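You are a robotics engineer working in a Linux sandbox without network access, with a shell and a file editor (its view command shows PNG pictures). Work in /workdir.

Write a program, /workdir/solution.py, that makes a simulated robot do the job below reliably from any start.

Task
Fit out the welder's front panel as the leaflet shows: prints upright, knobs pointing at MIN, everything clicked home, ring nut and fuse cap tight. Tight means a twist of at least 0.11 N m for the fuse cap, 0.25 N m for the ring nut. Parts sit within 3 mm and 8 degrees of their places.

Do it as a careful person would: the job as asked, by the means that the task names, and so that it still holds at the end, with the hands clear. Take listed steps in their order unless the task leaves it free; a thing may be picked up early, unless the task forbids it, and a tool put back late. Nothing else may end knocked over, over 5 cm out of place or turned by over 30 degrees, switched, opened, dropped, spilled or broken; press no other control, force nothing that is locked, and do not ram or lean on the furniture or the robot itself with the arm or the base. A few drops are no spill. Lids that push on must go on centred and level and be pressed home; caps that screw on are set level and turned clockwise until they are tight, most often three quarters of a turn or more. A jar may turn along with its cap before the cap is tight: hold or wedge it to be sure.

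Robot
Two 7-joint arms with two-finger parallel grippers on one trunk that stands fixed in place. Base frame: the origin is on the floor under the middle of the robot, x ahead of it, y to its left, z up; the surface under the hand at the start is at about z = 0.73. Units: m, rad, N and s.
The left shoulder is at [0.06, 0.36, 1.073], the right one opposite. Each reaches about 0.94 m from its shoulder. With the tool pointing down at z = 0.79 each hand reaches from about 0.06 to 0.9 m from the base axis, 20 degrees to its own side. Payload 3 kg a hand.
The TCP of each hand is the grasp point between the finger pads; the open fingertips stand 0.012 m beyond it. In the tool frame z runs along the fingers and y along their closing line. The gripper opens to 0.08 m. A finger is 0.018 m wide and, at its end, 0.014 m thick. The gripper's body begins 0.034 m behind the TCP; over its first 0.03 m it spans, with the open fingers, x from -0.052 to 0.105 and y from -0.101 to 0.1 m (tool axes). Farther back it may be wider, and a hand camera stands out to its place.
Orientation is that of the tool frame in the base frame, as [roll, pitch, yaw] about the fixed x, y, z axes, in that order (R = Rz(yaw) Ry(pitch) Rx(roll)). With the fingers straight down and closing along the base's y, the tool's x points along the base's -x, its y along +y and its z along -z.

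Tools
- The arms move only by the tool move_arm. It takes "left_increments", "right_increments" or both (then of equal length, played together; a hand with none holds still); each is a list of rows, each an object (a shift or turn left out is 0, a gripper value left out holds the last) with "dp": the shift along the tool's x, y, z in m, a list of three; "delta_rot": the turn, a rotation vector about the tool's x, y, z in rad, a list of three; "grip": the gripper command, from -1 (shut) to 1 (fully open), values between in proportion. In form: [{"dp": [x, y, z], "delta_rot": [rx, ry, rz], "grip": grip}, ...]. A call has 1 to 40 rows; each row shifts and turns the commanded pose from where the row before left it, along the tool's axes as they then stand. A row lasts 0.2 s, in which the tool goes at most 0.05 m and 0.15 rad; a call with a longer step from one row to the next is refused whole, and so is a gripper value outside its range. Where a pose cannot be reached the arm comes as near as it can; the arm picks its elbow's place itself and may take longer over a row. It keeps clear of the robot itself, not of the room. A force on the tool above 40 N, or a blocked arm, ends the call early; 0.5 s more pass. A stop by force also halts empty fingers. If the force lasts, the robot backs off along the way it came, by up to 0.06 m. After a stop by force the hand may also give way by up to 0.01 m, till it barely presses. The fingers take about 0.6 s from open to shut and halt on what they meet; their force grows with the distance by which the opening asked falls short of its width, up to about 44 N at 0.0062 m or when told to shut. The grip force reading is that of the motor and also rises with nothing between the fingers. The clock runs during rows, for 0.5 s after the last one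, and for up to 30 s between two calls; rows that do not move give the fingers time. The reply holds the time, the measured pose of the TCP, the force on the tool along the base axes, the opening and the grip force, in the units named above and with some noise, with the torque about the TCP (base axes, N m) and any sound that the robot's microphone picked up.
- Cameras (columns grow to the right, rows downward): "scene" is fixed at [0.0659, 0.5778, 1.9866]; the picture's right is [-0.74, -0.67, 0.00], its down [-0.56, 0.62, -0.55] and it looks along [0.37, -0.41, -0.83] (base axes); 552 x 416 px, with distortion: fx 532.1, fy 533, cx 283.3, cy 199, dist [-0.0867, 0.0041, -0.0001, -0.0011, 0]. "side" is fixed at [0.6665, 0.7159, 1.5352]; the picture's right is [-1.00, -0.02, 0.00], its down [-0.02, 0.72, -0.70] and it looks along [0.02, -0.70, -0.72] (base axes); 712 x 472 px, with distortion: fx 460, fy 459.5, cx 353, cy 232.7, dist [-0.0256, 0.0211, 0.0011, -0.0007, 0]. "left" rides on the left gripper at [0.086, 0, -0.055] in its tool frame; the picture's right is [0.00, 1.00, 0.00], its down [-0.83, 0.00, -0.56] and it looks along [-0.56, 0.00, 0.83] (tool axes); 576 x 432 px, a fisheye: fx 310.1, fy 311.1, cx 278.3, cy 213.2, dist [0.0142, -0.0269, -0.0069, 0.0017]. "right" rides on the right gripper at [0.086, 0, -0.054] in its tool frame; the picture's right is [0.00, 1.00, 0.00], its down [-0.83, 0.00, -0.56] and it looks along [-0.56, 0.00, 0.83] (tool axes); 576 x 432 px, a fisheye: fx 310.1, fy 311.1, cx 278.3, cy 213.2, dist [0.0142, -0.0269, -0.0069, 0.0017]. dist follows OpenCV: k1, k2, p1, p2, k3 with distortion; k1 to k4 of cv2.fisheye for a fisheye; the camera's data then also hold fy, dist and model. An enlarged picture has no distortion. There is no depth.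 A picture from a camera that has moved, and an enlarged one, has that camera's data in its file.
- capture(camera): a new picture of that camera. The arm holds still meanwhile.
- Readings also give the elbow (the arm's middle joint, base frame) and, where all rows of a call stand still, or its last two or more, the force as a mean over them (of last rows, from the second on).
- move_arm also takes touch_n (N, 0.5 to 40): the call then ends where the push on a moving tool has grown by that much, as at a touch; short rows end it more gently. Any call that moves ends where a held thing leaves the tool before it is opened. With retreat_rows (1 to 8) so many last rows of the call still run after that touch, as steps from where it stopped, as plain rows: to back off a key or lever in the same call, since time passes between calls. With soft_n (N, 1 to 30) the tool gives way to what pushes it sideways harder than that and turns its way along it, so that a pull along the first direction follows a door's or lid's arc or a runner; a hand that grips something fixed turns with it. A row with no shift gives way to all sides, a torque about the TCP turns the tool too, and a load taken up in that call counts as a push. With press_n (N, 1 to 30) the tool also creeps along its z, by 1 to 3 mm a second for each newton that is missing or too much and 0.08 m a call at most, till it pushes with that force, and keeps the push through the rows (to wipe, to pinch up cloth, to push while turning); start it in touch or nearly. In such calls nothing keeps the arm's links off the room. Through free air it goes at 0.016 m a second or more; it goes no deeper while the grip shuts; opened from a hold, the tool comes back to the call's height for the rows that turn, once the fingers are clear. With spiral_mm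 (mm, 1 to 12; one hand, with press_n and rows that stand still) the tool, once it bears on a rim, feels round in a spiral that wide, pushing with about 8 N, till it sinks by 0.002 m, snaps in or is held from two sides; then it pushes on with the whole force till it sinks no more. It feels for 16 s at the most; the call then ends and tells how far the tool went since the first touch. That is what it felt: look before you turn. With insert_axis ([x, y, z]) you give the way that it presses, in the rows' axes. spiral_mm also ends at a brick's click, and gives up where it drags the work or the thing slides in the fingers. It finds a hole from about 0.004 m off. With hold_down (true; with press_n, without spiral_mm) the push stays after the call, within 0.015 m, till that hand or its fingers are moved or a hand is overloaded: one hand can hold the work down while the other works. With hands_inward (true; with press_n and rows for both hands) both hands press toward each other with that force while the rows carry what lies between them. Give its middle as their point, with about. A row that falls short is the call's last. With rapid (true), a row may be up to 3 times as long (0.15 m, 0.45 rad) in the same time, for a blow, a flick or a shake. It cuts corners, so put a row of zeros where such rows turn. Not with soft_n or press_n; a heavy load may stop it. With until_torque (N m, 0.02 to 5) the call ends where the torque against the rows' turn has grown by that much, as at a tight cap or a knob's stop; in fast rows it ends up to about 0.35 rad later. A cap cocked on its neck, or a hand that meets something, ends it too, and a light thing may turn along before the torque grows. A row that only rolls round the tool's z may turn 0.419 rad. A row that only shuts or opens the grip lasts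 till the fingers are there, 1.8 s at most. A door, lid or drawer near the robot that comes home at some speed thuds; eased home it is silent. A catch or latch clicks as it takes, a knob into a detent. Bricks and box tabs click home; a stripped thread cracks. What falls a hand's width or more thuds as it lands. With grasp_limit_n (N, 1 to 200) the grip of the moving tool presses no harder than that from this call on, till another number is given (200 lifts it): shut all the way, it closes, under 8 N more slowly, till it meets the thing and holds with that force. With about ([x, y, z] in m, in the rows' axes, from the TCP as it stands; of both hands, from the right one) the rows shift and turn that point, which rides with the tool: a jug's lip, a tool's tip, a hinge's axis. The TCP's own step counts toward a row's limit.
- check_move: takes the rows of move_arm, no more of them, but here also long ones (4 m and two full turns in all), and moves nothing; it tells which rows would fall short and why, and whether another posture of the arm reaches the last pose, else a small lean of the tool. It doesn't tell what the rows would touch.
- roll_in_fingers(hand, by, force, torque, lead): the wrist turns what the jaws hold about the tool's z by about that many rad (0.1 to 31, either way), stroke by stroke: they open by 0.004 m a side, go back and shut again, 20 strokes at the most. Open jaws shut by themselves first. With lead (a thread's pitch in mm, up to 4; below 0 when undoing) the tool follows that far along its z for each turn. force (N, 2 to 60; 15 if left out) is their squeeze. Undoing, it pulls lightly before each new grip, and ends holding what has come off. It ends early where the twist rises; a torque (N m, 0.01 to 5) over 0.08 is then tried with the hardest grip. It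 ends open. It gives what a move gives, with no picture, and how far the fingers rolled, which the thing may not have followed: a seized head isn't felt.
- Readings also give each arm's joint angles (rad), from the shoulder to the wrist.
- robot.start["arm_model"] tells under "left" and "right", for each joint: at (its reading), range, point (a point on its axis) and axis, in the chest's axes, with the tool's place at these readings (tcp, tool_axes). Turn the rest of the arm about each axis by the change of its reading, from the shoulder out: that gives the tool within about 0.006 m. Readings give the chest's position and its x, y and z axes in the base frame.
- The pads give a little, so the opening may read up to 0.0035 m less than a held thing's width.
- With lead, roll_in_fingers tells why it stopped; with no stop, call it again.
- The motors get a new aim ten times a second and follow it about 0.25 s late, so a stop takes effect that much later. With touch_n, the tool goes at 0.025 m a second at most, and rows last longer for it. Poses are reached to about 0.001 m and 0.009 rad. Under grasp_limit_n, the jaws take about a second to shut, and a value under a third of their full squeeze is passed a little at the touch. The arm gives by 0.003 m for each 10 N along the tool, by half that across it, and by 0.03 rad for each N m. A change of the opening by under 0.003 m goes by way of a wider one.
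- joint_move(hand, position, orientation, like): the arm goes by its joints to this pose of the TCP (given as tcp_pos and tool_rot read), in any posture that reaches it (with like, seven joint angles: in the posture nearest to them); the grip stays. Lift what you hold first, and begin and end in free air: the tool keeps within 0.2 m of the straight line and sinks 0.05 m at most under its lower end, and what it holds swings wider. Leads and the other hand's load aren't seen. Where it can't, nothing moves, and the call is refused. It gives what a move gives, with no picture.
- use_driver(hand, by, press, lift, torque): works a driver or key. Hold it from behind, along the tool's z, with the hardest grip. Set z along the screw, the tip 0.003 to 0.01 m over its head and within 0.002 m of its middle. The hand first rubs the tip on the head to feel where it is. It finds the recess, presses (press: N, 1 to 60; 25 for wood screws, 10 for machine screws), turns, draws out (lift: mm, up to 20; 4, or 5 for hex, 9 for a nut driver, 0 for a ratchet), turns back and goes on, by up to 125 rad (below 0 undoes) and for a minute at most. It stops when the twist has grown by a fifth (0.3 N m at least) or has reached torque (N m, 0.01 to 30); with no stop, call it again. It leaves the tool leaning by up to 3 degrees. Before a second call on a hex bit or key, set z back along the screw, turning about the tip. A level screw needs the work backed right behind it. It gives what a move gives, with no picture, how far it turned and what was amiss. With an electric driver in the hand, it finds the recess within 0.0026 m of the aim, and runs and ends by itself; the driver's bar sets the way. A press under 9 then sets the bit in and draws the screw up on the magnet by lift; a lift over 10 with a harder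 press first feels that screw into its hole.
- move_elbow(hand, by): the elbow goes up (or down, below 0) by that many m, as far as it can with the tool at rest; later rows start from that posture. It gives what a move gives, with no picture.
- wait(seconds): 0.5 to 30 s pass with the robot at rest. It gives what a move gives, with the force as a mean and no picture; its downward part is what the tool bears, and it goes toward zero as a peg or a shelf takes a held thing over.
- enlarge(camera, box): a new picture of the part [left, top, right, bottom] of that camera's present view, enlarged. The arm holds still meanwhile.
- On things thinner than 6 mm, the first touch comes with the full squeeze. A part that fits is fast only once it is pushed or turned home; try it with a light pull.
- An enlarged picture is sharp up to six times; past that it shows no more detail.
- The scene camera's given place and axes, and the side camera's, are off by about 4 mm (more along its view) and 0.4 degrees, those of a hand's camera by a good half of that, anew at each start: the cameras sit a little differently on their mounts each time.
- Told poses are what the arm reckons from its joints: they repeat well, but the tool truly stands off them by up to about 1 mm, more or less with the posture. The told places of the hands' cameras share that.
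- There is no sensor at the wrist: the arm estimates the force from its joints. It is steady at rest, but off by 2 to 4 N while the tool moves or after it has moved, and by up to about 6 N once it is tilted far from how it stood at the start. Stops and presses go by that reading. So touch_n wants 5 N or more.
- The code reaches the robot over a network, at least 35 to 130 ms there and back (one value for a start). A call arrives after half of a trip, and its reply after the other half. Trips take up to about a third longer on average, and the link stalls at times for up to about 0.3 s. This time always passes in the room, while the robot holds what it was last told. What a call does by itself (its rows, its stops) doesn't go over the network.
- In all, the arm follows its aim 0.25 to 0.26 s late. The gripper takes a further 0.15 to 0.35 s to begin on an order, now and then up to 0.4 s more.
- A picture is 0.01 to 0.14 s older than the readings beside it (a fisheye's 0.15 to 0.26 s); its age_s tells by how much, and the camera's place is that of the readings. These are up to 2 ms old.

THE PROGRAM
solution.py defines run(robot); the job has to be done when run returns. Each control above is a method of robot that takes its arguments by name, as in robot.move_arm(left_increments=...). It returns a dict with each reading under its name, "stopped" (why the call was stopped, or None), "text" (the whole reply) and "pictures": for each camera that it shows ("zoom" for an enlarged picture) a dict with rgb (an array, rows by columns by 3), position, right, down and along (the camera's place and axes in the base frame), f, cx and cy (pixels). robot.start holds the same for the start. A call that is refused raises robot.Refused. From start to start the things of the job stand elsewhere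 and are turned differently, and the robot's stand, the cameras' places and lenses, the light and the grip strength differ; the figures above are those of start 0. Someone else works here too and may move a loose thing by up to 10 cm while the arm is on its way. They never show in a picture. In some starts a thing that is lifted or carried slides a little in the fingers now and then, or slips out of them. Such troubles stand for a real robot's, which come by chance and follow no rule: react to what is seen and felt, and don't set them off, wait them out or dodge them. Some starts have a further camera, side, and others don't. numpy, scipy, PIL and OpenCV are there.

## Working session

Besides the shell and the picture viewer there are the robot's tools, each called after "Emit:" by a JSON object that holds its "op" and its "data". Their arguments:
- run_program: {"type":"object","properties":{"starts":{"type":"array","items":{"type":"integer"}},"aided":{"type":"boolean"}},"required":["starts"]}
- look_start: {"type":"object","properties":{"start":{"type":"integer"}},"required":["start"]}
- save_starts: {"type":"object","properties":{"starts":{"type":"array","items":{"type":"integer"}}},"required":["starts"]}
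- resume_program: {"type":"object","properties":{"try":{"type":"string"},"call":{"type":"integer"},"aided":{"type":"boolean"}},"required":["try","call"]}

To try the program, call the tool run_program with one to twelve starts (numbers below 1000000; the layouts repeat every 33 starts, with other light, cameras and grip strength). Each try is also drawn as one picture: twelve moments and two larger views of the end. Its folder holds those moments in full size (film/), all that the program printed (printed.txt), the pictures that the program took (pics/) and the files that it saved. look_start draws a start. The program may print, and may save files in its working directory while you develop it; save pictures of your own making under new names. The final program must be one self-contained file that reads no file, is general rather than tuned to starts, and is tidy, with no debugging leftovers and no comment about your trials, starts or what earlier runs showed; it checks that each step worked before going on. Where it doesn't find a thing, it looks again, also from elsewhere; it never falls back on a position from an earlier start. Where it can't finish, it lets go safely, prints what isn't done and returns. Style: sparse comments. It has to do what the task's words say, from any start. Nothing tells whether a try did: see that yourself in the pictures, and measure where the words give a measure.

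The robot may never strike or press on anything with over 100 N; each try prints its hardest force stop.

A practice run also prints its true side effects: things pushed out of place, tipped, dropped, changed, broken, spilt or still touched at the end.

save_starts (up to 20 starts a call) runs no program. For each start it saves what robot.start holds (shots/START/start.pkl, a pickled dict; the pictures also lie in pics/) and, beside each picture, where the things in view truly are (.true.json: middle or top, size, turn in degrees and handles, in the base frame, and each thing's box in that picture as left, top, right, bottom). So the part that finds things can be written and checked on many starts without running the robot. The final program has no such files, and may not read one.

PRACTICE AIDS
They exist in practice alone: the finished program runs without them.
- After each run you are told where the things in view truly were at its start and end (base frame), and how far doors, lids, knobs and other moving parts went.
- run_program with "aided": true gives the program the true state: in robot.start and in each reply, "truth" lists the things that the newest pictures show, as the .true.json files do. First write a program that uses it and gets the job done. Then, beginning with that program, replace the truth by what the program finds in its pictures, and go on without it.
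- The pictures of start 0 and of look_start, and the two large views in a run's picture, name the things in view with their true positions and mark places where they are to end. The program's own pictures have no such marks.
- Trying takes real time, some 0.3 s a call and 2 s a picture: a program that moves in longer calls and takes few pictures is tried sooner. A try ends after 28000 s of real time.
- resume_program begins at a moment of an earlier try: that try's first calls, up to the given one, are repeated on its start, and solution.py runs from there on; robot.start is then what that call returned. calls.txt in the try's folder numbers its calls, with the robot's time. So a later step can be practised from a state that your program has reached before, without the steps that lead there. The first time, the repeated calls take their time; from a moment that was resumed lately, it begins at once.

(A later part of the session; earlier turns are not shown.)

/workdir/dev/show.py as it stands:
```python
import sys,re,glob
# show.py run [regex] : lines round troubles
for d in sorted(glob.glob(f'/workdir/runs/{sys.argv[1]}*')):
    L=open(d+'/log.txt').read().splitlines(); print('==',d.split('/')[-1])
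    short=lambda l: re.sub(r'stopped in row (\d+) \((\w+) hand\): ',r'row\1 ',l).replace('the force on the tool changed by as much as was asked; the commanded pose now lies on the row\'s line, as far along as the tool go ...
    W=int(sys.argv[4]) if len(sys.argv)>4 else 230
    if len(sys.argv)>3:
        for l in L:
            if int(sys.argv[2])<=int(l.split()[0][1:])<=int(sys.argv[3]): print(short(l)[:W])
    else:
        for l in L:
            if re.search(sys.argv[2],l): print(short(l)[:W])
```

Emit:
{"op": "run_program", "data": {"starts": [326,328,330,333,335,338,341,344], "aided": true}}

```text
start 326: the program ran to its end; ended at 1219 s after 451 calls; force stops 0; side effects: none; picture: runs/033_start326/film.png
truly, at the start (base frame, m): insulating bush middle [0.685, -0.503, 0.741], turned -71.0 degrees; torch connector middle [0.48, -0.17, 0.748], turned -93.0 degrees; panel fuse middle [0.571, -0.329, 0.75], turned -86.0 degrees; volt meter middle [0.472, 0.055, 0.742], turned 50.0 degrees; amp meter middle [0.677, 0.408, 0.742], turned -33.0 degrees; gas rocker middle [0.799, 0.181, 0.745], turned 18.0 degrees; power rocker middle [0.465, 0.312, 0.745], turned 22.0 degrees; voltage knob middle [0.578, 0.152, 0.763], turned 0.0 degrees; speed knob middle [0.585, 0.385, 0.739], turned -177.0 degrees; ready lens middle [0.507, -0.318, 0.745], turned -176.0 degrees; overheat lens middle [0.795, -0.238, 0.745], turned -94.0 degrees; minus terminal middle [0.77, 0.404, 0.745], turned -135.0 degrees; plus terminal middle [0.781, 0.122, 0.745], turned 31.0 degrees; ring nut middle [0.692, -0.314, 0.765], turned 152.0 degrees; fuse cap middle [0.563, -0.4, 0.765], turned -176.0 degrees; torch parts board middle [0.65, -0.354, 0.742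], turned -86.0 degrees
truly, at the end (base frame, m): insulating bush middle [0.685, -0.503, 0.741], turned -71.0 degrees; torch connector middle [0.48, -0.17, 0.748], turned -93.0 degrees; volt meter middle [0.472, 0.055, 0.742], turned 50.0 degrees; amp meter middle [0.677, 0.408, 0.742], turned -33.0 degrees; gas rocker middle [0.799, 0.181, 0.745], turned 18.0 degrees; power rocker middle [0.465, 0.312, 0.745], turned 22.0 degrees; voltage knob middle [0.578, 0.152, 0.763], turned 0.0 degrees; speed knob middle [0.585, 0.385, 0.739], turned -177.0 degrees; ready lens middle [0.507, -0.318, 0.745], turned -176.0 degrees; overheat lens middle [0.795, -0.238, 0.745], turned -94.0 degrees; minus terminal middle [0.77, 0.404, 0.745], turned -135.0 degrees; plus terminal middle [0.781, 0.122, 0.745], turned 31.0 degrees; ring nut middle [0.692, -0.314, 0.765], turned 152.0 degrees; fuse cap middle [0.604, -0.174, 0.784], turned 83.0 degrees
the fuse slipped out of the fingers
the fuse slipped out of the fingers
the fuse cap slipped out of the fingers
the fuse cap has moved
the fuse cap cannot be carried there
the fuse cap ended askew
not done: volt meter, amp meter, gas rocker, power rocker, ready lens, overheat lens, insulating bush, torch connector, ring nut, plus terminal, minus terminal, voltage knob, speed knob
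elbow -0.496 wall -0.632 j4 2.77 calls 451 clock 1219 real 1458

start 328: the program ran to its end; ended at 881 s after 325 calls; force stops 0; side effects: none; picture: runs/033_start328/film.png
truly, at the start (base frame, m): insulating bush middle [0.836, -0.421, 0.741], turned 139.0 degrees; torch connector middle [0.47, -0.083, 0.748], turned -47.0 degrees; panel fuse middle [0.539, -0.327, 0.75], turned -109.0 degrees; volt meter middle [0.491, 0.101, 0.742], turned 139.0 degrees; amp meter middle [0.597, 0.38, 0.742], turned 45.0 degrees; gas rocker middle [0.412, 0.265, 0.745], turned -113.0 degrees; power rocker middle [0.76, 0.372, 0.745], turned -151.0 degrees; voltage knob middle [0.578, 0.152, 0.763], turned 0.0 degrees; speed knob middle [0.578, 0.309, 0.763], turned -90.0 degrees; ready lens middle [0.458, -0.204, 0.745], turned -79.0 degrees; overheat lens middle [0.763, -0.291, 0.745], turned 148.0 degrees; minus terminal middle [0.445, 0.034, 0.745], turned 33.0 degrees; plus terminal middle [0.854, 0.239, 0.745], turned 177.0 degrees; ring nut middle [0.661, -0.4, 0.765], turned -109.0 degrees; fuse cap middle [0.512, -0.373, 0.765], turned -143.0 degrees; torch parts board middle [0.602, -0.38, 0.742], turned -109.0 degrees
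truly, at the end (base frame, m): insulating bush middle [0.836, -0.421, 0.741], turned 139.0 degrees; torch connector middle [0.47, -0.083, 0.748], turned -47.0 degrees; volt meter middle [0.491, 0.101, 0.742], turned 139.0 degrees; amp meter middle [0.597, 0.38, 0.742], turned 45.0 degrees; gas rocker middle [0.412, 0.265, 0.745], turned -113.0 degrees; power rocker middle [0.76, 0.372, 0.745], turned -151.0 degrees; voltage knob middle [0.578, 0.152, 0.763], turned 0.0 degrees; speed knob middle [0.578, 0.309, 0.763], turned -90.0 degrees; ready lens middle [0.458, -0.204, 0.745], turned -79.0 degrees; overheat lens middle [0.763, -0.291, 0.745], turned 148.0 degrees; minus terminal middle [0.445, 0.034, 0.745], turned 33.0 degrees; plus terminal middle [0.854, 0.239, 0.745], turned 177.0 degrees; ring nut middle [0.661, -0.4, 0.765], turned -109.0 degrees; fuse cap middle [0.604, -0.174, 0.784], turned -87.0 degrees
the fuse slipped out of the fingers
the fuse slipped out of the fingers
the fuse cap slipped out of the fingers
the fuse cap ended askew
not done: volt meter, amp meter, gas rocker, power rocker, ready lens, overheat lens, insulating bush, torch connector, ring nut, plus terminal, minus terminal, voltage knob, speed knob
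elbow -0.478 wall -0.630 j4 2.76 calls 325 clock 881 real 1085

start 330: the program ran to its end; ended at 819 s after 269 calls; force stops 0; side effects: none; picture: runs/033_start330/film.png
truly, at the start (base frame, m): insulating bush middle [0.579, -0.497, 0.741], turned 100.0 degrees; torch connector middle [0.521, -0.253, 0.748], turned 121.0 degrees; panel fuse middle [0.625, -0.324, 0.75], turned -85.0 degrees; volt meter middle [0.516, 0.024, 0.742], turned 73.0 degrees; amp meter middle [0.789, 0.029, 0.747], turned -177.0 degrees; gas rocker middle [0.498, 0.334, 0.745], turned -20.0 degrees; power rocker middle [0.851, 0.372, 0.745], turned 32.0 degrees; voltage knob middle [0.594, 0.161, 0.763], turned -1.0 degrees; speed knob middle [0.596, 0.318, 0.763], turned -91.0 degrees; ready lens middle [0.554, -0.351, 0.745], turned -150.0 degrees; overheat lens middle [0.462, -0.425, 0.745], turned -9.0 degrees; minus terminal middle [0.874, 0.205, 0.745], turned 99.0 degrees; plus terminal middle [0.492, 0.174, 0.745], turned 43.0 degrees; ring nut middle [0.766, -0.343, 0.765], turned -85.0 degrees; fuse cap middle [0.642, -0.408, 0.765], turned -69.0 degrees; control parts board middle [0.667, 0.238, 0.742], turned -91.0 degrees
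truly, at the end (base frame, m): insulating bush middle [0.579, -0.497, 0.741], turned 100.0 degrees; torch connector middle [0.521, -0.253, 0.748], turned 121.0 degrees; panel fuse middle [0.594, -0.239, 0.733], turned 129.0 degrees; volt meter middle [0.516, 0.024, 0.742], turned 73.0 degrees; amp meter middle [0.789, 0.029, 0.747], turned -177.0 degrees; gas rocker middle [0.498, 0.334, 0.745], turned -20.0 degrees; power rocker middle [0.851, 0.372, 0.745], turned 32.0 degrees; voltage knob middle [0.594, 0.161, 0.763], turned -1.0 degrees; speed knob middle [0.596, 0.318, 0.763], turned -91.0 degrees; ready lens middle [0.554, -0.351, 0.745], turned -150.0 degrees; overheat lens middle [0.462, -0.425, 0.745], turned -9.0 degrees; minus terminal middle [0.874, 0.205, 0.745], turned 99.0 degrees; plus terminal middle [0.492, 0.174, 0.745], turned 43.0 degrees; ring nut middle [0.766, -0.343, 0.765], turned -85.0 degrees; fuse cap middle [0.604, -0.174, 0.784], turned -95.0 degrees
the fuse slipped out of the fingers
there is no way to take the fuse
there is no way to take the fuse
there is no way to take the fuse
there is no way to take the fuse
there is no way to take the fuse
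not done: the fuse
the fuse cap slipped out of the fingers
the fuse cap ended askew
not done: volt meter, amp meter, gas rocker, power rocker, ready lens, overheat lens, insulating bush, torch connector, ring nut, fuse, plus terminal, minus terminal, voltage knob, speed knob
elbow -0.471 wall -0.630 j4 2.79 calls 269 clock 819 real 985

start 333: the program ran to its end; ended at 1203 s after 399 calls; force stops 0; side effects: none; picture: runs/033_start333/film.png
truly, at the start (base frame, m): insulating bush middle [0.438, -0.261, 0.741], turned -32.0 degrees; torch connector middle [0.573, -0.532, 0.748], turned -155.0 degrees; panel fuse middle [0.589, -0.323, 0.75], turned -94.0 degrees; volt meter middle [0.45, -0.021, 0.742], turned -168.0 degrees; amp meter middle [0.593, 0.402, 0.742], turned -114.0 degrees; gas rocker middle [0.488, 0.044, 0.745], turned -119.0 degrees; power rocker middle [0.791, 0.292, 0.745], turned 175.0 degrees; voltage knob middle [0.578, 0.152, 0.763], turned 0.0 degrees; speed knob middle [0.578, 0.309, 0.763], turned -90.0 degrees; ready lens middle [0.461, -0.197, 0.745], turned 125.0 degrees; overheat lens middle [0.501, -0.276, 0.745], turned 30.0 degrees; minus terminal middle [0.788, 0.11, 0.745], turned -119.0 degrees; plus terminal middle [0.853, 0.38, 0.745], turned -175.0 degrees; ring nut middle [0.734, -0.366, 0.765], turned -94.0 degrees; fuse cap middle [0.581, -0.43, 0.765], turned -94.0 degrees; control parts board middle [0.65, 0.23, 0.742], turned -90.0 degrees
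truly, at the end (base frame, m): insulating bush middle [0.438, -0.261, 0.741], turned -32.0 degrees; torch connector middle [0.573, -0.532, 0.748], turned -155.0 degrees; panel fuse middle [0.604, -0.174, 0.774], turned -131.0 degrees; volt meter middle [0.45, -0.021, 0.742], turned -168.0 degrees; amp meter middle [0.593, 0.402, 0.742], turned -114.0 degrees; gas rocker middle [0.488, 0.044, 0.745], turned -119.0 degrees; power rocker middle [0.791, 0.292, 0.745], turned 175.0 degrees; voltage knob middle [0.578, 0.152, 0.763], turned 0.0 degrees; speed knob middle [0.578, 0.309, 0.763], turned -90.0 degrees; ready lens middle [0.461, -0.197, 0.745], turned 125.0 degrees; overheat lens middle [0.501, -0.276, 0.745], turned 30.0 degrees; minus terminal middle [0.788, 0.11, 0.745], turned -119.0 degrees; plus terminal middle [0.853, 0.38, 0.745], turned -175.0 degrees; ring nut middle [0.735, -0.366, 0.765], turned -94.0 degrees; fuse cap middle [0.604, -0.174, 0.784], turned -95.0 degrees
the fuse slipped out of the fingers
the fuse slipped out of the fingers
the fuse has moved
the fuse cap slipped out of the fingers
the fuse cap slipped out of the fingers
the fuse cap ended askew
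the fuse cap ended askew
not done: volt meter, amp meter, gas rocker, power rocker, ready lens, overheat lens, insulating bush, torch connector, ring nut, plus terminal, minus terminal, voltage knob, speed knob
elbow -0.494 wall -0.630 j4 2.74 calls 399 clock 1203 real 1321

start 335: the program ran to its end; ended at 948 s after 322 calls; force stops 0; side effects: none; picture: runs/033_start335/film.png
truly, at the start (base frame, m): insulating bush middle [0.407, -0.554, 0.741], turned -31.0 degrees; torch connector middle [0.85, -0.43, 0.748], turned 129.0 degrees; panel fuse middle [0.573, -0.43, 0.75], turned -89.0 degrees; volt meter middle [0.507, -0.195, 0.744], turned -104.0 degrees; amp meter middle [0.435, 0.159, 0.742], turned -106.0 degrees; gas rocker middle [0.499, 0.029, 0.745], turned 38.0 degrees; power rocker middle [0.867, 0.167, 0.745], turned 137.0 degrees; voltage knob middle [0.574, 0.006, 0.743], turned -166.0 degrees; speed knob middle [0.577, 0.136, 0.763], turned -34.0 degrees; ready lens middle [0.418, -0.265, 0.745], turned -1.0 degrees; overheat lens middle [0.426, -0.498, 0.745], turned -154.0 degrees; minus terminal middle [0.848, 0.11, 0.745], turned 110.0 degrees; plus terminal middle [0.891, 0.23, 0.745], turned 153.0 degrees; ring nut middle [0.696, -0.463, 0.765], turned 167.0 degrees; fuse cap middle [0.574, -0.537, 0.765], turned -89.0 degrees; control parts board middle [0.65, 0.13, 0.742], turned -90.0 degrees
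truly, at the end (base frame, m): insulating bush middle [0.407, -0.554, 0.741], turned -31.0 degrees; torch connector middle [0.85, -0.43, 0.748], turned 129.0 degrees; volt meter middle [0.507, -0.195, 0.744], turned -104.0 degrees; amp meter middle [0.435, 0.159, 0.742], turned -106.0 degrees; gas rocker middle [0.499, 0.029, 0.745], turned 38.0 degrees; power rocker middle [0.867, 0.167, 0.745], turned 137.0 degrees; voltage knob middle [0.574, 0.006, 0.743], turned -166.0 degrees; speed knob middle [0.577, 0.136, 0.763], turned -34.0 degrees; ready lens middle [0.418, -0.265, 0.745], turned -1.0 degrees; overheat lens middle [0.426, -0.498, 0.745], turned -154.0 degrees; minus terminal middle [0.848, 0.11, 0.745], turned 110.0 degrees; plus terminal middle [0.891, 0.23, 0.745], turned 153.0 degrees; ring nut middle [0.696, -0.463, 0.765], turned 167.0 degrees; fuse cap middle [0.604, -0.274, 0.784], turned -88.0 degrees
the fuse slipped out of the fingers
the fuse slipped out of the fingers
the fuse cap slipped out of the fingers
the fuse cap ended askew
not done: volt meter, amp meter, gas rocker, power rocker, ready lens, overheat lens, insulating bush, torch connector, ring nut, plus terminal, minus terminal, voltage knob, speed knob
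elbow -0.561 wall -0.730 j4 2.79 calls 322 clock 948 real 1172

start 338: the program ran to its end; ended at 782 s after 298 calls; force stops 0; side effects: none; picture: runs/033_start338/film.png
truly, at the start (base frame, m): insulating bush middle [0.452, -0.422, 0.741], turned -72.0 degrees; torch connector middle [0.469, -0.101, 0.748], turned 91.0 degrees; panel fuse middle [0.541, -0.342, 0.75], turned -92.0 degrees; volt meter middle [0.649, 0.401, 0.742], turned -119.0 degrees; amp meter middle [0.386, 0.281, 0.742], turned 112.0 degrees; gas rocker middle [0.779, 0.148, 0.745], turned -126.0 degrees; power rocker middle [0.787, 0.358, 0.745], turned 141.0 degrees; voltage knob middle [0.578, 0.151, 0.763], turned 0.0 degrees; speed knob middle [0.56, 0.28, 0.763], turned 2.0 degrees; ready lens middle [0.789, -0.307, 0.745], turned 113.0 degrees; overheat lens middle [0.549, -0.511, 0.745], turned -103.0 degrees; minus terminal middle [0.477, 0.048, 0.745], turned -154.0 degrees; plus terminal middle [0.399, 0.127, 0.745], turned -129.0 degrees; ring nut middle [0.679, -0.376, 0.765], turned -92.0 degrees; fuse cap middle [0.538, -0.449, 0.765], turned -92.0 degrees; control parts board middle [0.65, 0.23, 0.742], turned -90.0 degrees
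truly, at the end (base frame, m): insulating bush middle [0.452, -0.422, 0.741], turned -72.0 degrees; torch connector middle [0.469, -0.101, 0.748], turned 91.0 degrees; volt meter middle [0.649, 0.401, 0.742], turned -119.0 degrees; amp meter middle [0.386, 0.281, 0.742], turned 112.0 degrees; gas rocker middle [0.779, 0.148, 0.745], turned -126.0 degrees; power rocker middle [0.787, 0.358, 0.745], turned 141.0 degrees; voltage knob middle [0.578, 0.151, 0.763], turned 0.0 degrees; speed knob middle [0.56, 0.28, 0.763], turned 2.0 degrees; ready lens middle [0.789, -0.307, 0.745], turned 113.0 degrees; overheat lens middle [0.549, -0.511, 0.745], turned -103.0 degrees; minus terminal middle [0.477, 0.048, 0.745], turned -154.0 degrees; plus terminal middle [0.399, 0.127, 0.745], turned -129.0 degrees; ring nut middle [0.679, -0.376, 0.765], turned -92.0 degrees; fuse cap middle [0.604, -0.174, 0.784], turned -89.0 degrees
the fuse slipped out of the fingers
the fuse slipped out of the fingers
the fuse cap slipped out of the fingers
the fuse cap ended askew
not done: volt meter, amp meter, gas rocker, power rocker, ready lens, overheat lens, insulating bush, torch connector, ring nut, plus terminal, minus terminal, voltage knob, speed knob
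elbow -0.492 wall -0.632 j4 2.77 calls 298 clock 782 real 791

start 341: the program ran to its end; ended at 1287 s after 459 calls; force stops 0; side effects: none; picture: runs/033_start341/film.png
truly, at the start (base frame, m): insulating bush middle [0.472, -0.265, 0.741], turned 129.0 degrees; torch connector middle [0.48, -0.17, 0.748], turned 94.0 degrees; panel fuse middle [0.574, -0.24, 0.75], turned -90.0 degrees; volt meter middle [0.845, 0.367, 0.742], turned -70.0 degrees; amp meter middle [0.39, 0.225, 0.742], turned 178.0 degrees; gas rocker middle [0.444, 0.125, 0.745], turned 151.0 degrees; power rocker middle [0.626, 0.206, 0.745], turned -171.0 degrees; voltage knob middle [0.567, 0.201, 0.743], turned -57.0 degrees; speed knob middle [0.565, 0.423, 0.763], turned -93.0 degrees; ready lens middle [0.506, -0.022, 0.745], turned 60.0 degrees; overheat lens middle [0.72, -0.405, 0.745], turned -166.0 degrees; minus terminal middle [0.465, 0.258, 0.745], turned 165.0 degrees; plus terminal middle [0.607, 0.511, 0.745], turned -139.0 degrees; ring nut middle [0.711, -0.257, 0.765], turned 31.0 degrees; fuse cap middle [0.574, -0.347, 0.765], turned -90.0 degrees; control parts board middle [0.633, 0.34, 0.742], turned -93.0 degrees
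truly, at the end (base frame, m): insulating bush middle [0.472, -0.265, 0.741], turned 129.0 degrees; torch connector middle [0.48, -0.17, 0.748], turned 94.0 degrees; volt meter middle [0.845, 0.367, 0.742], turned -70.0 degrees; amp meter middle [0.39, 0.225, 0.742], turned 178.0 degrees; gas rocker middle [0.444, 0.125, 0.745], turned 151.0 degrees; power rocker middle [0.626, 0.206, 0.745], turned -171.0 degrees; voltage knob middle [0.567, 0.201, 0.743], turned -57.0 degrees; speed knob middle [0.565, 0.423, 0.763], turned -93.0 degrees; ready lens middle [0.506, -0.022, 0.745], turned 60.0 degrees; overheat lens middle [0.72, -0.405, 0.745], turned -166.0 degrees; minus terminal middle [0.465, 0.258, 0.745], turned 165.0 degrees; plus terminal middle [0.607, 0.511, 0.745], turned -139.0 degrees; ring nut middle [0.711, -0.257, 0.765], turned 31.0 degrees; fuse cap middle [0.604, -0.074, 0.787], turned 132.0 degrees
the fuse slipped out of the fingers
the fuse slipped out of the fingers
the fuse cap slipped out of the fingers
the fuse cap cannot be carried there
the fuse cap ended askew
the fuse cap cannot be carried there
the fuse cap ended askew
there is no way to take the fuse cap
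there is no way to take the fuse cap
there is no way to take the fuse cap
not done: the fuse cap
not done: volt meter, amp meter, gas rocker, power rocker, ready lens, overheat lens, insulating bush, torch connector, ring nut, fuse cap, plus terminal, minus terminal, voltage knob, speed knob
elbow -0.402 wall -0.530 j4 2.69 calls 459 clock 1287 real 1621

start 344: the program ran to its end; ended at 796 s after 299 calls; force stops 0; side effects: none; picture: runs/033_start344/film.png
truly, at the start (base frame, m): insulating bush middle [0.762, -0.198, 0.741], turned 42.0 degrees; torch connector middle [0.494, -0.225, 0.748], turned -50.0 degrees; panel fuse middle [0.627, -0.293, 0.75], turned -99.0 degrees; volt meter middle [0.656, 0.452, 0.742], turned 108.0 degrees; amp meter middle [0.473, 0.274, 0.742], turned 11.0 degrees; gas rocker middle [0.855, 0.115, 0.742], turned -9.0 degrees; power rocker middle [0.82, 0.432, 0.745], turned -80.0 degrees; voltage knob middle [0.675, 0.148, 0.743], turned -13.0 degrees; speed knob middle [0.628, 0.359, 0.763], turned -90.0 degrees; ready lens middle [0.69, -0.497, 0.745], turned -51.0 degrees; overheat lens middle [0.529, -0.108, 0.745], turned -53.0 degrees; minus terminal middle [0.856, 0.233, 0.745], turned -31.0 degrees; plus terminal middle [0.527, 0.189, 0.745], turned -25.0 degrees; ring nut middle [0.759, -0.345, 0.765], turned -99.0 degrees; fuse cap middle [0.61, -0.398, 0.765], turned -99.0 degrees; control parts board middle [0.7, 0.28, 0.742], turned -90.0 degrees
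truly, at the end (base frame, m): insulating bush middle [0.762, -0.198, 0.741], turned 42.0 degrees; torch connector middle [0.494, -0.225, 0.748], turned -50.0 degrees; volt meter middle [0.656, 0.452, 0.742], turned 108.0 degrees; amp meter middle [0.473, 0.274, 0.742], turned 11.0 degrees; gas rocker middle [0.855, 0.115, 0.742], turned -9.0 degrees; power rocker middle [0.82, 0.432, 0.745], turned -80.0 degrees; voltage knob middle [0.675, 0.148, 0.743], turned -13.0 degrees; speed knob middle [0.628, 0.359, 0.763], turned -90.0 degrees; ready lens middle [0.69, -0.497, 0.745], turned -51.0 degrees; overheat lens middle [0.529, -0.108, 0.745], turned -53.0 degrees; minus terminal middle [0.856, 0.233, 0.745], turned -31.0 degrees; plus terminal middle [0.527, 0.189, 0.745], turned -25.0 degrees; ring nut middle [0.759, -0.345, 0.765], turned -99.0 degrees; fuse cap middle [0.654, -0.124, 0.784], turned -91.0 degrees
the fuse slipped out of the fingers
the fuse slipped out of the fingers
the fuse cap slipped out of the fingers
the fuse cap ended askew
not done: volt meter, amp meter, gas rocker, power rocker, ready lens, overheat lens, insulating bush, torch connector, ring nut, plus terminal, minus terminal, voltage knob, speed knob
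elbow -0.439 wall -0.580 j4 2.72 calls 299 clock 796 real 896
```

```bash
cd /workdir; for s in 326 341; do python3 dev/show.py 033_start$s 'DROP|plan|!!|insert|roll|turn |move_arm|put down|grip|inspect' | cut -c1-200 | awk '/DROP fuse cap/{p=1} p'; done
```

```text
#240 DROP fuse cap [0.6038 -0.1746 0.8379]
#240 !! the fuse cap slipped out of the fingers
#248 inspect fuse cap left 3 []
#269 inspect fuse cap right 3 [fuse cap:85/85/w1506 e1.4,-1.3 T178/180, fuse cap:85/85/w1440 e1.5,-1.3 T178/180, fuse cap:81/81/w506 e1.9,-1.5,z1.5 T0/180]
#272 plan fuse cap left stage 20.2 pitch 155 at [3.1 2.6 4.0] w 22 open 34 rel 34 goal [0.3644 0.0864 0.7464] tilt 105
#274 !! the fuse cap has moved
#283 inspect fuse cap right 3 [fuse cap:84/84/w1449 e1.3,-1.1,z1.1 T178/180, fuse cap:73/73/w622 e0.9,-1.3,z4.6 T179/180, fuse cap:80/80/w432 e1.8,-1.3,z1.5 T0/180]
#286 plan fuse cap left stage 20.2 pitch 155 at [3.1 2.6 4.0] w 22 open 34 rel 34 goal [0.3644 0.0864 0.7464] tilt 105
#294 grip 22.4 of 22.4 [-0.6, -0.1, 1.3]
#297 put down [0.5046 0.0773 0.2373] None
#305 inspect fuse cap left 3 [fuse cap:103/103/w2556 e0.2,0.7 T88/88, fuse cap:97/97/w1448 e0.0,0.3,z1.1 T91/88, fuse cap:86/86/w461 e-0.3,0.3 T0/88]
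#308 plan fuse cap right stage 6.9 pitch 70 at [-3.8 -1.4 20.0] w 22 open 34 rel 29 goal [0.4166 -0.0445 0.7329] tilt 15
#318 grip 22.0 of 22.4 [-1.1, 0.6, 2.4]
#322   . move_arm None row5 touch [[0.416, -0.046, 0.755]]
#323 put down [0.3 -0.9 1.9] None
#333 inspect fuse cap left 3 [fuse cap:104/104/w3763 e1.0,0.6 y1.3, fuse cap:95/95/w1243 e0.7,0.5 T179/0, fuse cap:95/95/w1231 e0.8,0.5 T179/0]
#334 plan fuse cap left final 0.2 pitch 0 at [0.0 0.0 22.0] w 22 open 34 rel 34 goal [0.6043 -0.1728 0.7751] tilt 0
#342 grip 22.0 of 22.3 [0.1, -0.5, 1.4]
#352 insert 3 [-0.193 -0.6501 -0.2291]  21.8 [0.1, 0.5, 2.5] row10 it sank and bears again, or is held from two sides;
#355 roll 12.01 None None [0.6041 -0.1736 0.7957]
#356 roll 6.144 the twist at the wrist rose to the torque asked for None [0.6046 -0.1738 0.7953]
#359 turn fuse cap 3 -88
#368 !! the fuse cap cannot be carried there
#371 !! the fuse cap ended askew
#431 inspect fuse cap left 3 [fuse cap:135/135/w7126 e0.5,1.1 y0.2, fuse cap:134/134/w6961 e0.4,1.1 y-0.4, fuse cap:102/102/w409 e0.6,1.0 T178/0]
#432 plan fuse cap left final 0.3 pitch 0 at [0.0 0.0 22.0] w 22 open 34 rel 34 goal [0.6043 -0.1728 0.7751] tilt 0
#440 grip 22.2 of 22.2 [-1.1, -2.8, 2.2]
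#445 roll 12.01 None None [0.6039 -0.1739 0.7951]
#446 roll 6.458 the twist at the wrist rose to the torque asked for None [0.6042 -0.1741 0.7946]
#449 turn fuse cap 173 83
#451 !! not done: volt meter, amp meter, gas rocker, power rocker, ready lens, overheat lens, insulating bush, torch connector, ring nut, plus terminal, minus terminal, voltage knob, speed knob
#232 DROP fuse cap [0.6038 -0.0744 0.8384]
#232 !! the fuse cap slipped out of the fingers
#240 inspect fuse cap left 3 []
#262 inspect fuse cap right 3 [fuse cap:109/109/w2939 e0.1,-0.4 T86/88, fuse cap:104/104/w1866 e0.3,0.3 T91/88, voltage knob:85/33/w218 FAR@0.662,-0.018 T104/18]
#271 plan fuse cap right stage 6.9 pitch 65 at [2.7 -7.5 20.0] w 22 open 34 rel 29 goal [0.4135 0.0139 0.7319] tilt 10
#280 grip 22.1 of 22.4 [-0.4, -1.8, -1.4]
#283 put down [-0.2429 -0.1843 0.871] None
#293 inspect fuse cap left 3 [fuse cap:99/99/w3228 e1.3,0.9 y0.4, fuse cap:94/94/w1592 e1.0,1.1 T179/0, fuse cap:94/94/w1584 e1.0,1.1 T179/0]
#294 plan fuse cap left final 0.2 pitch 0 at [0.0 0.0 22.0] w 22 open 34 rel 34 goal [0.6051 -0.0727 0.7752] tilt 0
#301 grip 21.8 of 22.3 [-1.3, -0.7, 1]
#311 insert 3 [-1.4 -1.0 -0.1]  21.8 [-1.3, -0.3, 0.7] row10 it sank and bears again, or is held from two sides;
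#314 roll 12.01 None None [0.6039 -0.074 0.7955]
#315 roll 6.667 the twist at the wrist rose to the torque asked for None [0.6041 -0.074 0.7949]
#318 turn fuse cap -1 -91
#327 !! the fuse cap cannot be carried there
#328   . move_arm None row15 touch [[0.604, -0.074, 0.798]]
#330 !! the fuse cap ended askew
#393 inspect fuse cap left 3 [fuse cap:131/131/w7884 e0.6,1.3 y0.4, fuse cap:104/104/w655 e0.7,1.2 T179/0, fuse cap:102/102/w613 e0.7,1.0,z-1.8 y0.4]
#394 plan fuse cap left final 0.3 pitch 0 at [0.0 0.0 22.0] w 22 open 34 rel 34 goal [0.6051 -0.0727 0.7752] tilt 0
#402 grip 21.8 of 22.3 [-1.9, -3.1, -1]
#407 roll 12.01 None None [0.6041 -0.0743 0.7955]
#408 roll 6.388 the twist at the wrist rose to the torque asked for None [0.6044 -0.0742 0.7953]
#411 turn fuse cap 147 56
#420 !! the fuse cap cannot be carried there
#421   . move_arm None row15 touch [[0.603, -0.075, 0.801]]
#423 !! the fuse cap ended askew
#445 inspect fuse cap left 3 [fuse cap:45/45/w152 FAR@0.636,0.391 T127/0, fuse cap:46/46/w149 FAR@0.636,0.391 T127/0, ready lens:49/6/w2 FAR@0.640,0.398 T121/0]
#445 !! there is no way to take the fuse cap
#451 inspect fuse cap left 3 [fuse cap:41/41/w45 FAR@0.636,0.397 T78/0, fuse cap:41/41/w44 FAR@0.636,0.397 T77/0, ready lens:40/-8/w2 FAR@0.635,0.398 T120/0]
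#451 !! there is no way to take the fuse cap
#457 inspect fuse cap left 3 [fuse cap:66/66/w516 FAR@0.636,0.394 T105/0, fuse cap:67/67/w99 FAR@0.636,0.394 T71/0, gas rocker:39/-26/w42 FAR@0.635,0.392 T146/0]
#457 !! there is no way to take the fuse cap
#457 !! not done: the fuse cap
#459 !! not done: volt meter, amp meter, gas rocker, power rocker, ready lens, overheat lens, insulating bush, torch connector, ring nut, fuse cap, plus terminal, minus terminal, voltage knob, speed k
```

```bash
cd /workdir; for s in 326 328 330 333 335 338 341 344; do python3 dev/show.py 033_start$s 'DROP|fuse \[|plan fuse [lr]|!! .*fuse( |$)|inspect fuse [lr]|last look|grip|insert|mounted' | cut -c1-170 | awk '/DROP fuse \[|==/{p=1} /fuse cap/{p=0} p' | grep -v '^#[0-9]\{2\} '; done
```

```text
== 033_start326
#103 grip 5.6 of 5.5 [-0.4, -0.4, 1.1]
#108 DROP fuse [0.6045 -0.1742 0.8403]
#108 !! the fuse slipped out of the fingers
#116 inspect fuse left 3 []
#130 fuse [0.5881 -0.2518] 3 [135/135/w4125 e1.0,-1.1 T1/0, 134/134/w4031 e0.9,-1.1 T1/0, 10/10/w3 FAR@0.636,-0.177 T11/0, -46/-51/w0 FAR@0.687,-0.288]
#133 plan fuse left final 0.1 pitch 0 at [0.0 0.0 35.5] w 6 open 18 rel 18 goal [0.6043 -0.1728 0.7576] tilt 0
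#135 last look 9/-2/w0 e1.0,-1.1 T1/0 bare 0.35 there 0.80 alone [1.4 -0.7 0.0]
#140 grip 5.4 of 5.5 [0, -1.1, -0.1]
#145 DROP fuse [0.6039 -0.173 0.8405]
#145 !! the fuse slipped out of the fingers
#151 inspect fuse left 3 []
#165 fuse [0.5881 -0.2518] 3 [141/141/w4686 e0.7,-1.0,z2.2 T88/90, 140/140/w4626 e0.7,-1.0,z2.2 T91/90, 5/5/w0 FAR@0.565,-0.231 T41/90, -45/-44/w0 FAR@0.688,-0.286 T0/90]
#166 plan fuse right stage 47.1 pitch 88 at [5.0 10.0 16.9] w 32 open 36 rel 44 goal [0.4241 -0.0336 0.733] tilt 88
#168 last look 76/51/w592 e0.7,-1.0,z2.2 T88/90 bare 0.52 there 0.95 alone [0.2056 -0.6279 0]
#174 grip 31.2 of 32.5 [-0.5, -0.7, 1.6]
#187 inspect fuse right 3 [fuse:136/136/w14233 e0.3,-1.5,z1.4 T90/90, fuse:135/135/w13944 e0.3,-1.5,z1.5 T90/90]
#190 plan fuse left final 3.2 pitch 45 at [12.4 0.0 29.1] w 6 open 18 rel 18 goal [0.6043 -0.1728 0.7654] tilt 0
#192 last look 32/49/w77 e0.3,-1.5,z1.4 T90/90 bare 0.63 there 1.44 alone [-0.6528 0.6553 0]
#198 grip 5.2 of 6.0 [-1.1, 1.2, 0.3]
#203 in hand fuse [[0.4933 0.9773 -0.6986], tilt, 179, yaw, -46]
#208 insert 3 [-1.8 -1.0 -7.3]  5.2 [2.3, -1.6, 1.9] row10 it sank and bears again, or is held from two sides;
#213 mounted fuse
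#232 last look 78/78/w558 e0.6,-1.7 y0.4 bare 0.02 there 1.01 alone [0.9353 0.8497 0]
#235 grip 22.0 of 22.2 [0.4, 0.1, 1.1]
== 033_start328
#101 DROP fuse [0.5506 -0.3004 0.8646]
#101 !! the fuse slipped out of the fingers
#109 fuse [0.5723 -0.2504] 3 [56/42/w84 e0.1,0.4, -44/-68/w0 FAR@0.557,-0.279, -45/-68/w0 FAR@0.601,-0.326]
#118 inspect fuse right 3 [fuse:60/44/w266 e-0.3,0.5]
#119 plan fuse right final 0.1 pitch 0 at [0.0 0.0 35.5] w 6 open 18 rel 18 goal [0.6047 -0.1736 0.7578] tilt 0
#121 last look 69/55/w191 e-0.3,0.5 bare 0.10 there 0.78 alone [0.5065 -0.11 0]
#127 grip 5.5 of 5.5 [-0.1, -1, -0.3]
#131 DROP fuse [0.5503 -0.3012 0.8651]
#131 !! the fuse slipped out of the fingers
#140 fuse [0.5723 -0.2504] 3 [54/40/w73 e0.9,1.3, -44/-68/w0 FAR@0.557,-0.278, -45/-68/w0 FAR@0.608,-0.327]
#150 inspect fuse right 3 [fuse:58/44/w254 e0.4,0.9]
#153 plan fuse right final 0.1 pitch 0 at [0.0 0.0 35.5] w 6 open 18 rel 18 goal [0.6047 -0.1736 0.7578] tilt 0
#156 last look 64/58/w176 e0.4,0.9 bare 0.15 there 0.78 alone [0.5051 0.4224 0]
#161 grip 5.3 of 5.5 [-0.4, -1.5, -1.1]
#165 in hand fuse [[0.1898 -1.184 0.3998], tilt, 0, yaw, -116]
#170 insert 3 [-1.0 1.1 -1.5]  5.4 [1.7, -2.5, -0.8] row10 it sank and bears again, or is held from two sides;
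#175 mounted fuse
#187 last look 90/90/w870 e0.3,0.2 y1.1 bare 0.01 there 1.04 alone [0.9376 0.7131 0]
#193 grip 22.1 of 22.2 [-0.9, -1.2, 0]
== 033_start330
#100 grip 5.5 of 5.5 [1.5, -2.2, 0.1]
#105 DROP fuse [0.6082 -0.198 0.8644]
#105 !! the fuse slipped out of the fingers
#113 inspect fuse left 3 []
#122 fuse [0.6149 -0.2493] 3 [127/127/w3425 e0.1,0.0,z2.6 T88/90, 127/127/w3421 e0.2,0.0,z2.2 T92/90, 2/2/w0 FAR@0.629,-0.332 T40/90, -44/-68/w0 FAR@0.621,-0.273 T0/90]
#122 !! there is no way to take the fuse
#130 inspect fuse right 3 [fuse:123/123/w10757 e0.3,0.5,z2.4 T90/90, fuse:121/121/w9666 e0.2,0.5,z2.4 T90/90]
#130 !! there is no way to take the fuse
#138 inspect fuse right 3 [fuse:130/130/w12605 e0.6,0.3,z2.2 T90/90, fuse:122/122/w7698 e-0.3,-0.5,z2.2 T89/90, fuse:51/51/w13 FAR@0.612,-0.224 T88/90]
#138 !! there is no way to take the fuse
#146 inspect fuse right 3 [fuse:119/119/w9841 e0.5,0.3,z2.2 T90/90, fuse:114/114/w7056 e-0.2,-0.3,z2.1 T90/90]
#146 !! there is no way to take the fuse
#154 inspect fuse right 3 [fuse:128/128/w12159 e0.7,0.4,z1.9 T90/90, fuse:128/128/w11481 e0.5,0.2,z1.8 T91/90]
#154 !! there is no way to take the fuse
#154 !! not done: the fuse
#167 last look 68/68/w377 e0.0,-0.4 y1.2 bare 0.00 there 0.92 alone [0.6 1.5 0.0]
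#173 grip 22.1 of 22.3 [-0.2, -0.9, -0.3]
== 033_start333
#101 DROP fuse [0.6046 -0.174 0.8647]
#101 !! the fuse slipped out of the fingers
#109 inspect fuse left 3 []
#124 fuse [0.5969 -0.2485] 3 [117/117/w2742 e1.0,1.4,z1.5 T2/0, 39/39/w110 FAR@0.620,-0.216 T64/0, 5/-13/w0 FAR@0.577,-0.249, -6/-6/w0 FAR@0.599,-0.333 T62/0]
#125 plan fuse right final 0.1 pitch 0 at [0.0 0.0 35.5] w 6 open 18 rel 18 goal [0.6048 -0.1739 0.7573] tilt 0
#127 last look 10/-4/w0 e1.0,1.4,z1.5 T2/0 bare 0.35 there 0.79 alone [0.4 -1.5 0.0]
#133 grip 5.4 of 5.5 [0.4, 2.8, -1.6]
#138 DROP fuse [0.6045 -0.1741 0.8399]
#138 !! the fuse slipped out of the fingers
#146 inspect fuse left 3 [fuse:56/56/w1806 e-0.1,1.7,z5.0]
#147 plan fuse left final 0.1 pitch 0 at [0.0 0.0 35.5] w 6 open 18 rel 18 goal [0.6038 -0.1727 0.7573] tilt 0
#149 last look 81/34/w464 e-0.1,1.7,z5.0 bare 0.39 there 1.41 alone [0.5 4.1 0.0]
#149 !! the fuse has moved
#155 inspect fuse left 3 [fuse:58/58/w1354 e-0.2,1.6 T1/0]
#158 plan fuse right final 0.1 pitch 0 at [0.0 0.0 35.5] w 6 open 18 rel 18 goal [0.6048 -0.1739 0.7573] tilt 0
#160 last look 11/11/w2 e-0.2,1.6 T1/0 bare 0.35 there 1.04 alone [2.0 2.0 0.0]
#166 grip 5.4 of 5.5 [2.6, 2.1, -1.3]
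#171 in hand fuse [[-1.5 -1.2 1.2], tilt, 1, yaw, -131]
#176 insert 3 [-0.2 1.4 -1.5]  5.4 [1.7, 2.6, -0.7] row10 it sank and bears again, or is held from two sides;
#181 mounted fuse
#192 last look 93/93/w935 e1.1,-0.7 y0.5 bare 0.00 there 1.00 alone [0.0232 0.5458 0]
#196 grip 22.0 of 22.2 [2.2, 1.8, -0.5]
== 033_start335
#100 grip 5.5 of 5.5 [-0.3, -1.9, 1.4]
#105 DROP fuse [0.5881 -0.3524 0.8654]
#105 !! the fuse slipped out of the fingers
#112 fuse [0.5882 -0.3522] 3 [111/111/w2318 e0.6,-0.5 T89/90, 111/111/w2302 e0.3,-0.9 T90/90, 110/110/w2241 e0.3,-0.6 T90/90, -9/-16/w0 e7.3,9.8,z-7.0 T0/90]
#113 plan fuse right stage 34.0 pitch 89 at [0.0 10.0 16.1] w 8 open 20 rel 20 goal [0.4122 -0.012 0.733] tilt 89
#115 last look 158/61/w2602 e0.6,-0.5 T89/90 bare 0.69 there 1.73 alone [0.3315 0.6326 0]
#120 grip 5.0 of 8.4 [0.3, -0.6, 0.3]
#131 inspect fuse right 3 [fuse:125/125/w11351 e0.2,0.2,z1.7 T90/90, fuse:125/125/w11043 e0.1,0.1,z1.8 T89/90, fuse:125/125/w10856 e0.1,0.1,z1.8 T89/90]
#134 plan fuse left final 1.3 pitch 40 at [12.2 0.0 30.4] w 6 open 18 rel 18 goal [0.6034 -0.2732 0.7642] tilt 0
#136 last look 43/55/w157 e0.2,0.2,z1.7 T90/90 bare 0.67 there 1.53 alone [-1.118 0.7909 0]
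#139 grip 4.7 of 6.0 [0.7, -1.1, -0.7]
#144 DROP fuse [0.4399 -0.0788 0.8655]
#144 !! the fuse slipped out of the fingers
#153 fuse [0.5882 -0.3522] 3 [-2/-2/w0 FAR@0.683,-0.271 T40/90, -2/-2/w0 FAR@0.577,-0.438 T41/90, -14/-33/w0 FAR@0.688,-0.442 T0/90, -23/-54/w0 FAR@0.676,-0.471 T0/90]
#159 fuse [0.4399 -0.0788] 0 [89/89/w1451 e-0.1,-0.5,z2.1 T91/90, 89/89/w1443 e-0.0,-0.5,z2.1 T89/90, 89/89/w1437 e0.0,-0.6,z2.2 T91/90]
#165 inspect fuse right 3 [fuse:125/125/w11282 e0.2,-0.7,z1.4 T90/90, fuse:124/124/w10744 e0.1,-0.8,z1.4 T90/90, fuse:124/124/w10581 e0.1,-0.8,z1.4 T90/90]
#168 plan fuse left final 1.3 pitch 40 at [12.2 0.0 30.4] w 6 open 18 rel 18 goal [0.6034 -0.2732 0.7642] tilt 0
#170 last look 39/53/w128 e0.2,-0.7,z1.4 T90/90 bare 0.68 there 1.51 alone [-1.089 1.293 0]
#176 grip 4.7 of 6.0 [-0.9, -1.1, -1.8]
#181 in hand fuse [[1.2 -0.9 -2.4], tilt, 177, yaw, 41]
#185 insert 3 [-0.6 2.0 -8.2]  5.0 [-5.3, -0.6, 8.9] 
#190 mounted fuse
#201 last look 72/72/w451 e0.2,-0.1 y0.7 bare 0.01 there 0.95 alone [1.5 0.6 0.0]
#207 grip 22.0 of 22.3 [-1.4, 0.4, 0.6]
== 033_start338
#105 grip 5.5 of 5.5 [0.7, -0.1, -0.5]
#110 DROP fuse [0.5623 -0.2869 0.8657]
#110 !! the fuse slipped out of the fingers
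#118 fuse [0.5725 -0.2584] 3 [35/38/w30 e-0.1,-1.3, -45/-68/w0 FAR@0.608,-0.324, -45/-68/w0 FAR@0.543,-0.292]
#126 inspect fuse right 3 [fuse:47/42/w157 e-0.6,-1.0]
#127 plan fuse right final 0.1 pitch 0 at [0.0 0.0 35.5] w 6 open 18 rel 18 goal [0.6042 -0.1749 0.7577] tilt 0
#129 last look 52/44/w88 e-0.6,-1.0 bare 0.16 there 0.76 alone [0.8289 0.2499 0]
#135 grip 5.3 of 5.5 [-0.4, -0.4, 2.2]
#139 DROP fuse [0.5516 -0.3134 0.8655]
#139 !! the fuse slipped out of the fingers
#147 fuse [0.5725 -0.2584] 3 [113/113/w2440 e-0.3,-1.2 T94/90, 111/111/w2318 e-0.0,-2.6,z-1.3 T73/90, 19/19/w16 e4.0,-9.5,z-8.2 T82/90, -14/-25/w0 e-13.2,-0.5,z-7.0 T0/90
#150 plan fuse left final 1.9 pitch 50 at [12.6 0.0 27.8] w 6 open 18 rel 18 goal [0.6044 -0.1727 0.766] tilt 0
#152 last look 26/15/w18 e-0.3,-1.2 T94/90 bare 0.81 there 1.06 alone [1.6 3.0 0.0]
#158 grip 5.0 of 6.0 [-0.4, -1.1, 0.2]
#162 in hand fuse [[0.6543 0.6219 0.8148], tilt, 3, yaw, 142]
#167 insert 3 [-2.0 -3.5 -8.7]  5.0 [0.8, 1.5, -0.2] row10 it sank and bears again, or is held from two sides;
#172 mounted fuse
#187 last look 78/78/w565 e-0.1,-2.0 y1.2 bare 0.01 there 1.01 alone [0.8 1.7 0.0]
#193 grip 21.8 of 22.3 [1, 0.2, 0.1]
== 033_start341
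#103 plan fuse right final 0.1 pitch 0 at [0.0 0.0 35.5] w 6 open 18 rel 18 goal [0.6042 -0.0743 0.7577] tilt 0
#106 last look 76/64/w272 e-0.8,0.2 bare 0.08 there 0.80 alone [0.1063 0.3976 0]
#112 grip 5.6 of 5.5 [-1.1, -1.5, -1]
#116 DROP fuse [0.5779 -0.212 0.8654]
#116 !! the fuse slipped out of the fingers
#127 fuse [0.5889 -0.1567] 3 [115/115/w2550 e0.7,0.5,z-1.2 T87/90, 113/113/w2451 e0.2,-0.2,z-1.9 T89/90, 112/112/w2389 e0.0,-0.5,z-1.7 T79/90, -22/-26/w0 e7.5,10.7,z-7.0 
#130 plan fuse left final 10.3 pitch 45 at [12.4 0.0 29.1] w 6 open 10 rel 18 goal [0.6051 -0.0727 0.7654] tilt 0
#132 last look 115/55/w1131 e0.7,0.5,z-1.2 T87/90 bare 0.72 there 1.29 alone [-0.625 -0.25 0]
#137 grip 5.0 of 6.0 [0.7, 0.2, 6.6]
#142 DROP fuse [0.586 -0.1257 0.8638]
#142 !! the fuse slipped out of the fingers
#154 fuse [0.5889 -0.1567] 3 [112/112/w2395 e-0.5,-0.4,z1.0 T89/90, 29/29/w48 FAR@0.647,-0.156 T45/90, 26/26/w37 e-4.0,-0.3,z12.4 T47/90, -32/-55/w0 FAR@0.704,-0.233 T0/9
#155 plan fuse right stage 48.0 pitch 89 at [0.7 9.9 21.2] w 10 open 14 rel 22 goal [0.4105 -0.0036 0.733] tilt 89
#158 last look 84/67/w439 e-0.5,-0.4,z1.0 T89/90 bare 0.65 there 1.90 alone [0.2444 -0.9136 0]
#164 grip 5.0 of 10.2 [-1.7, -1, -1.1]
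#177 inspect fuse left 3 [fuse:121/121/w10320 e1.0,1.6 T90/90, fuse:120/120/w9591 e1.0,1.6 T90/90, fuse:114/114/w6381 e1.0,1.5 T90/90]
#178 plan fuse left final 4.0 pitch 40 at [12.2 0.0 30.4] w 6 open 13 rel 18 goal [0.6051 -0.0727 0.7643] tilt 0
#180 last look 152/69/w2504 e1.0,1.6 T90/90 bare 0.67 there 1.56 alone [-0.0999 -0.1124 0]
#185 grip 5.0 of 6.0 [-3.3, -0.9, -0.2]
#190 in hand fuse [[-0.0 0.3 1.4], tilt, 179, yaw, -114]
#195 insert 3 [-0.9 -1.6 -5.9]  5.0 [-3.7, -0.9, 0.2] row10 it sank and bears again, or is held from two sides;
#200 mounted fuse
#221 last look 79/79/w578 e0.4,-0.4 y0.2 bare 0.00 there 0.94 alone [0.08 1.279 0]
#227 grip 22.1 of 22.2 [-1.6, -2.7, -0.7]
== 033_start344
#105 grip 5.4 of 5.5 [0.4, 0.7, 1.1]
#110 DROP fuse [0.6545 -0.1246 0.84]
#110 !! the fuse slipped out of the fingers
#118 inspect fuse left 3 [fuse:46/46/w1083 e1.3,1.2,z5.1]
#121 plan fuse right final 0.1 pitch 0 at [0.0 0.0 35.5] w 6 open 18 rel 18 goal [0.6544 -0.1239 0.7578] tilt 0
#123 last look 38/-19/w3 e1.3,1.2,z5.1 bare 0.35 there 0.84 alone [-1.0 -1.7 0.0]
#127 grip 5.1 of 5.5 [0.1, 0, 0.2]
#132 DROP fuse [0.6543 -0.1236 0.8402]
#132 !! the fuse slipped out of the fingers
#140 inspect fuse left 3 []
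#150 fuse [0.641 -0.208] 3 [130/130/w3715 e-0.4,0.1 T91/90, 77/77/w806 e-3.3,-3.6,z-1.0 T81/90, 26/33/w5 FAR@0.778,-0.356 T0/90, -1/-1/w0 FAR@0.631,-0.298 T30/90]
#157 plan fuse left final 7.1 pitch 45 at [12.4 0.0 29.1] w 6 open 10 rel 18 goal [0.6557 -0.1225 0.7657] tilt 0
#159 last look 33/-4/w2 e-0.4,0.1 T91/90 bare 0.54 there 1.15 alone [0.5959 -0.2635 0]
#164 grip 4.8 of 6.0 [0.2, -2.4, -3.1]
#169 in hand fuse [[-0.7 0.3 -1.8], tilt, 176, yaw, -70]
#174 insert 3 [-1.9 -3.3 -7.6]  5.1 [1.4, -1.5, -4] row10 it sank and bears again, or is held from two sides;
#179 mounted fuse
#197 last look 79/79/w584 e0.5,-0.7 y2.1 bare 0.00 there 0.98 alone [-0.1 1.7 0.0]
#201 grip 22.2 of 22.2 [-1.2, -0.3, 2.3]
```

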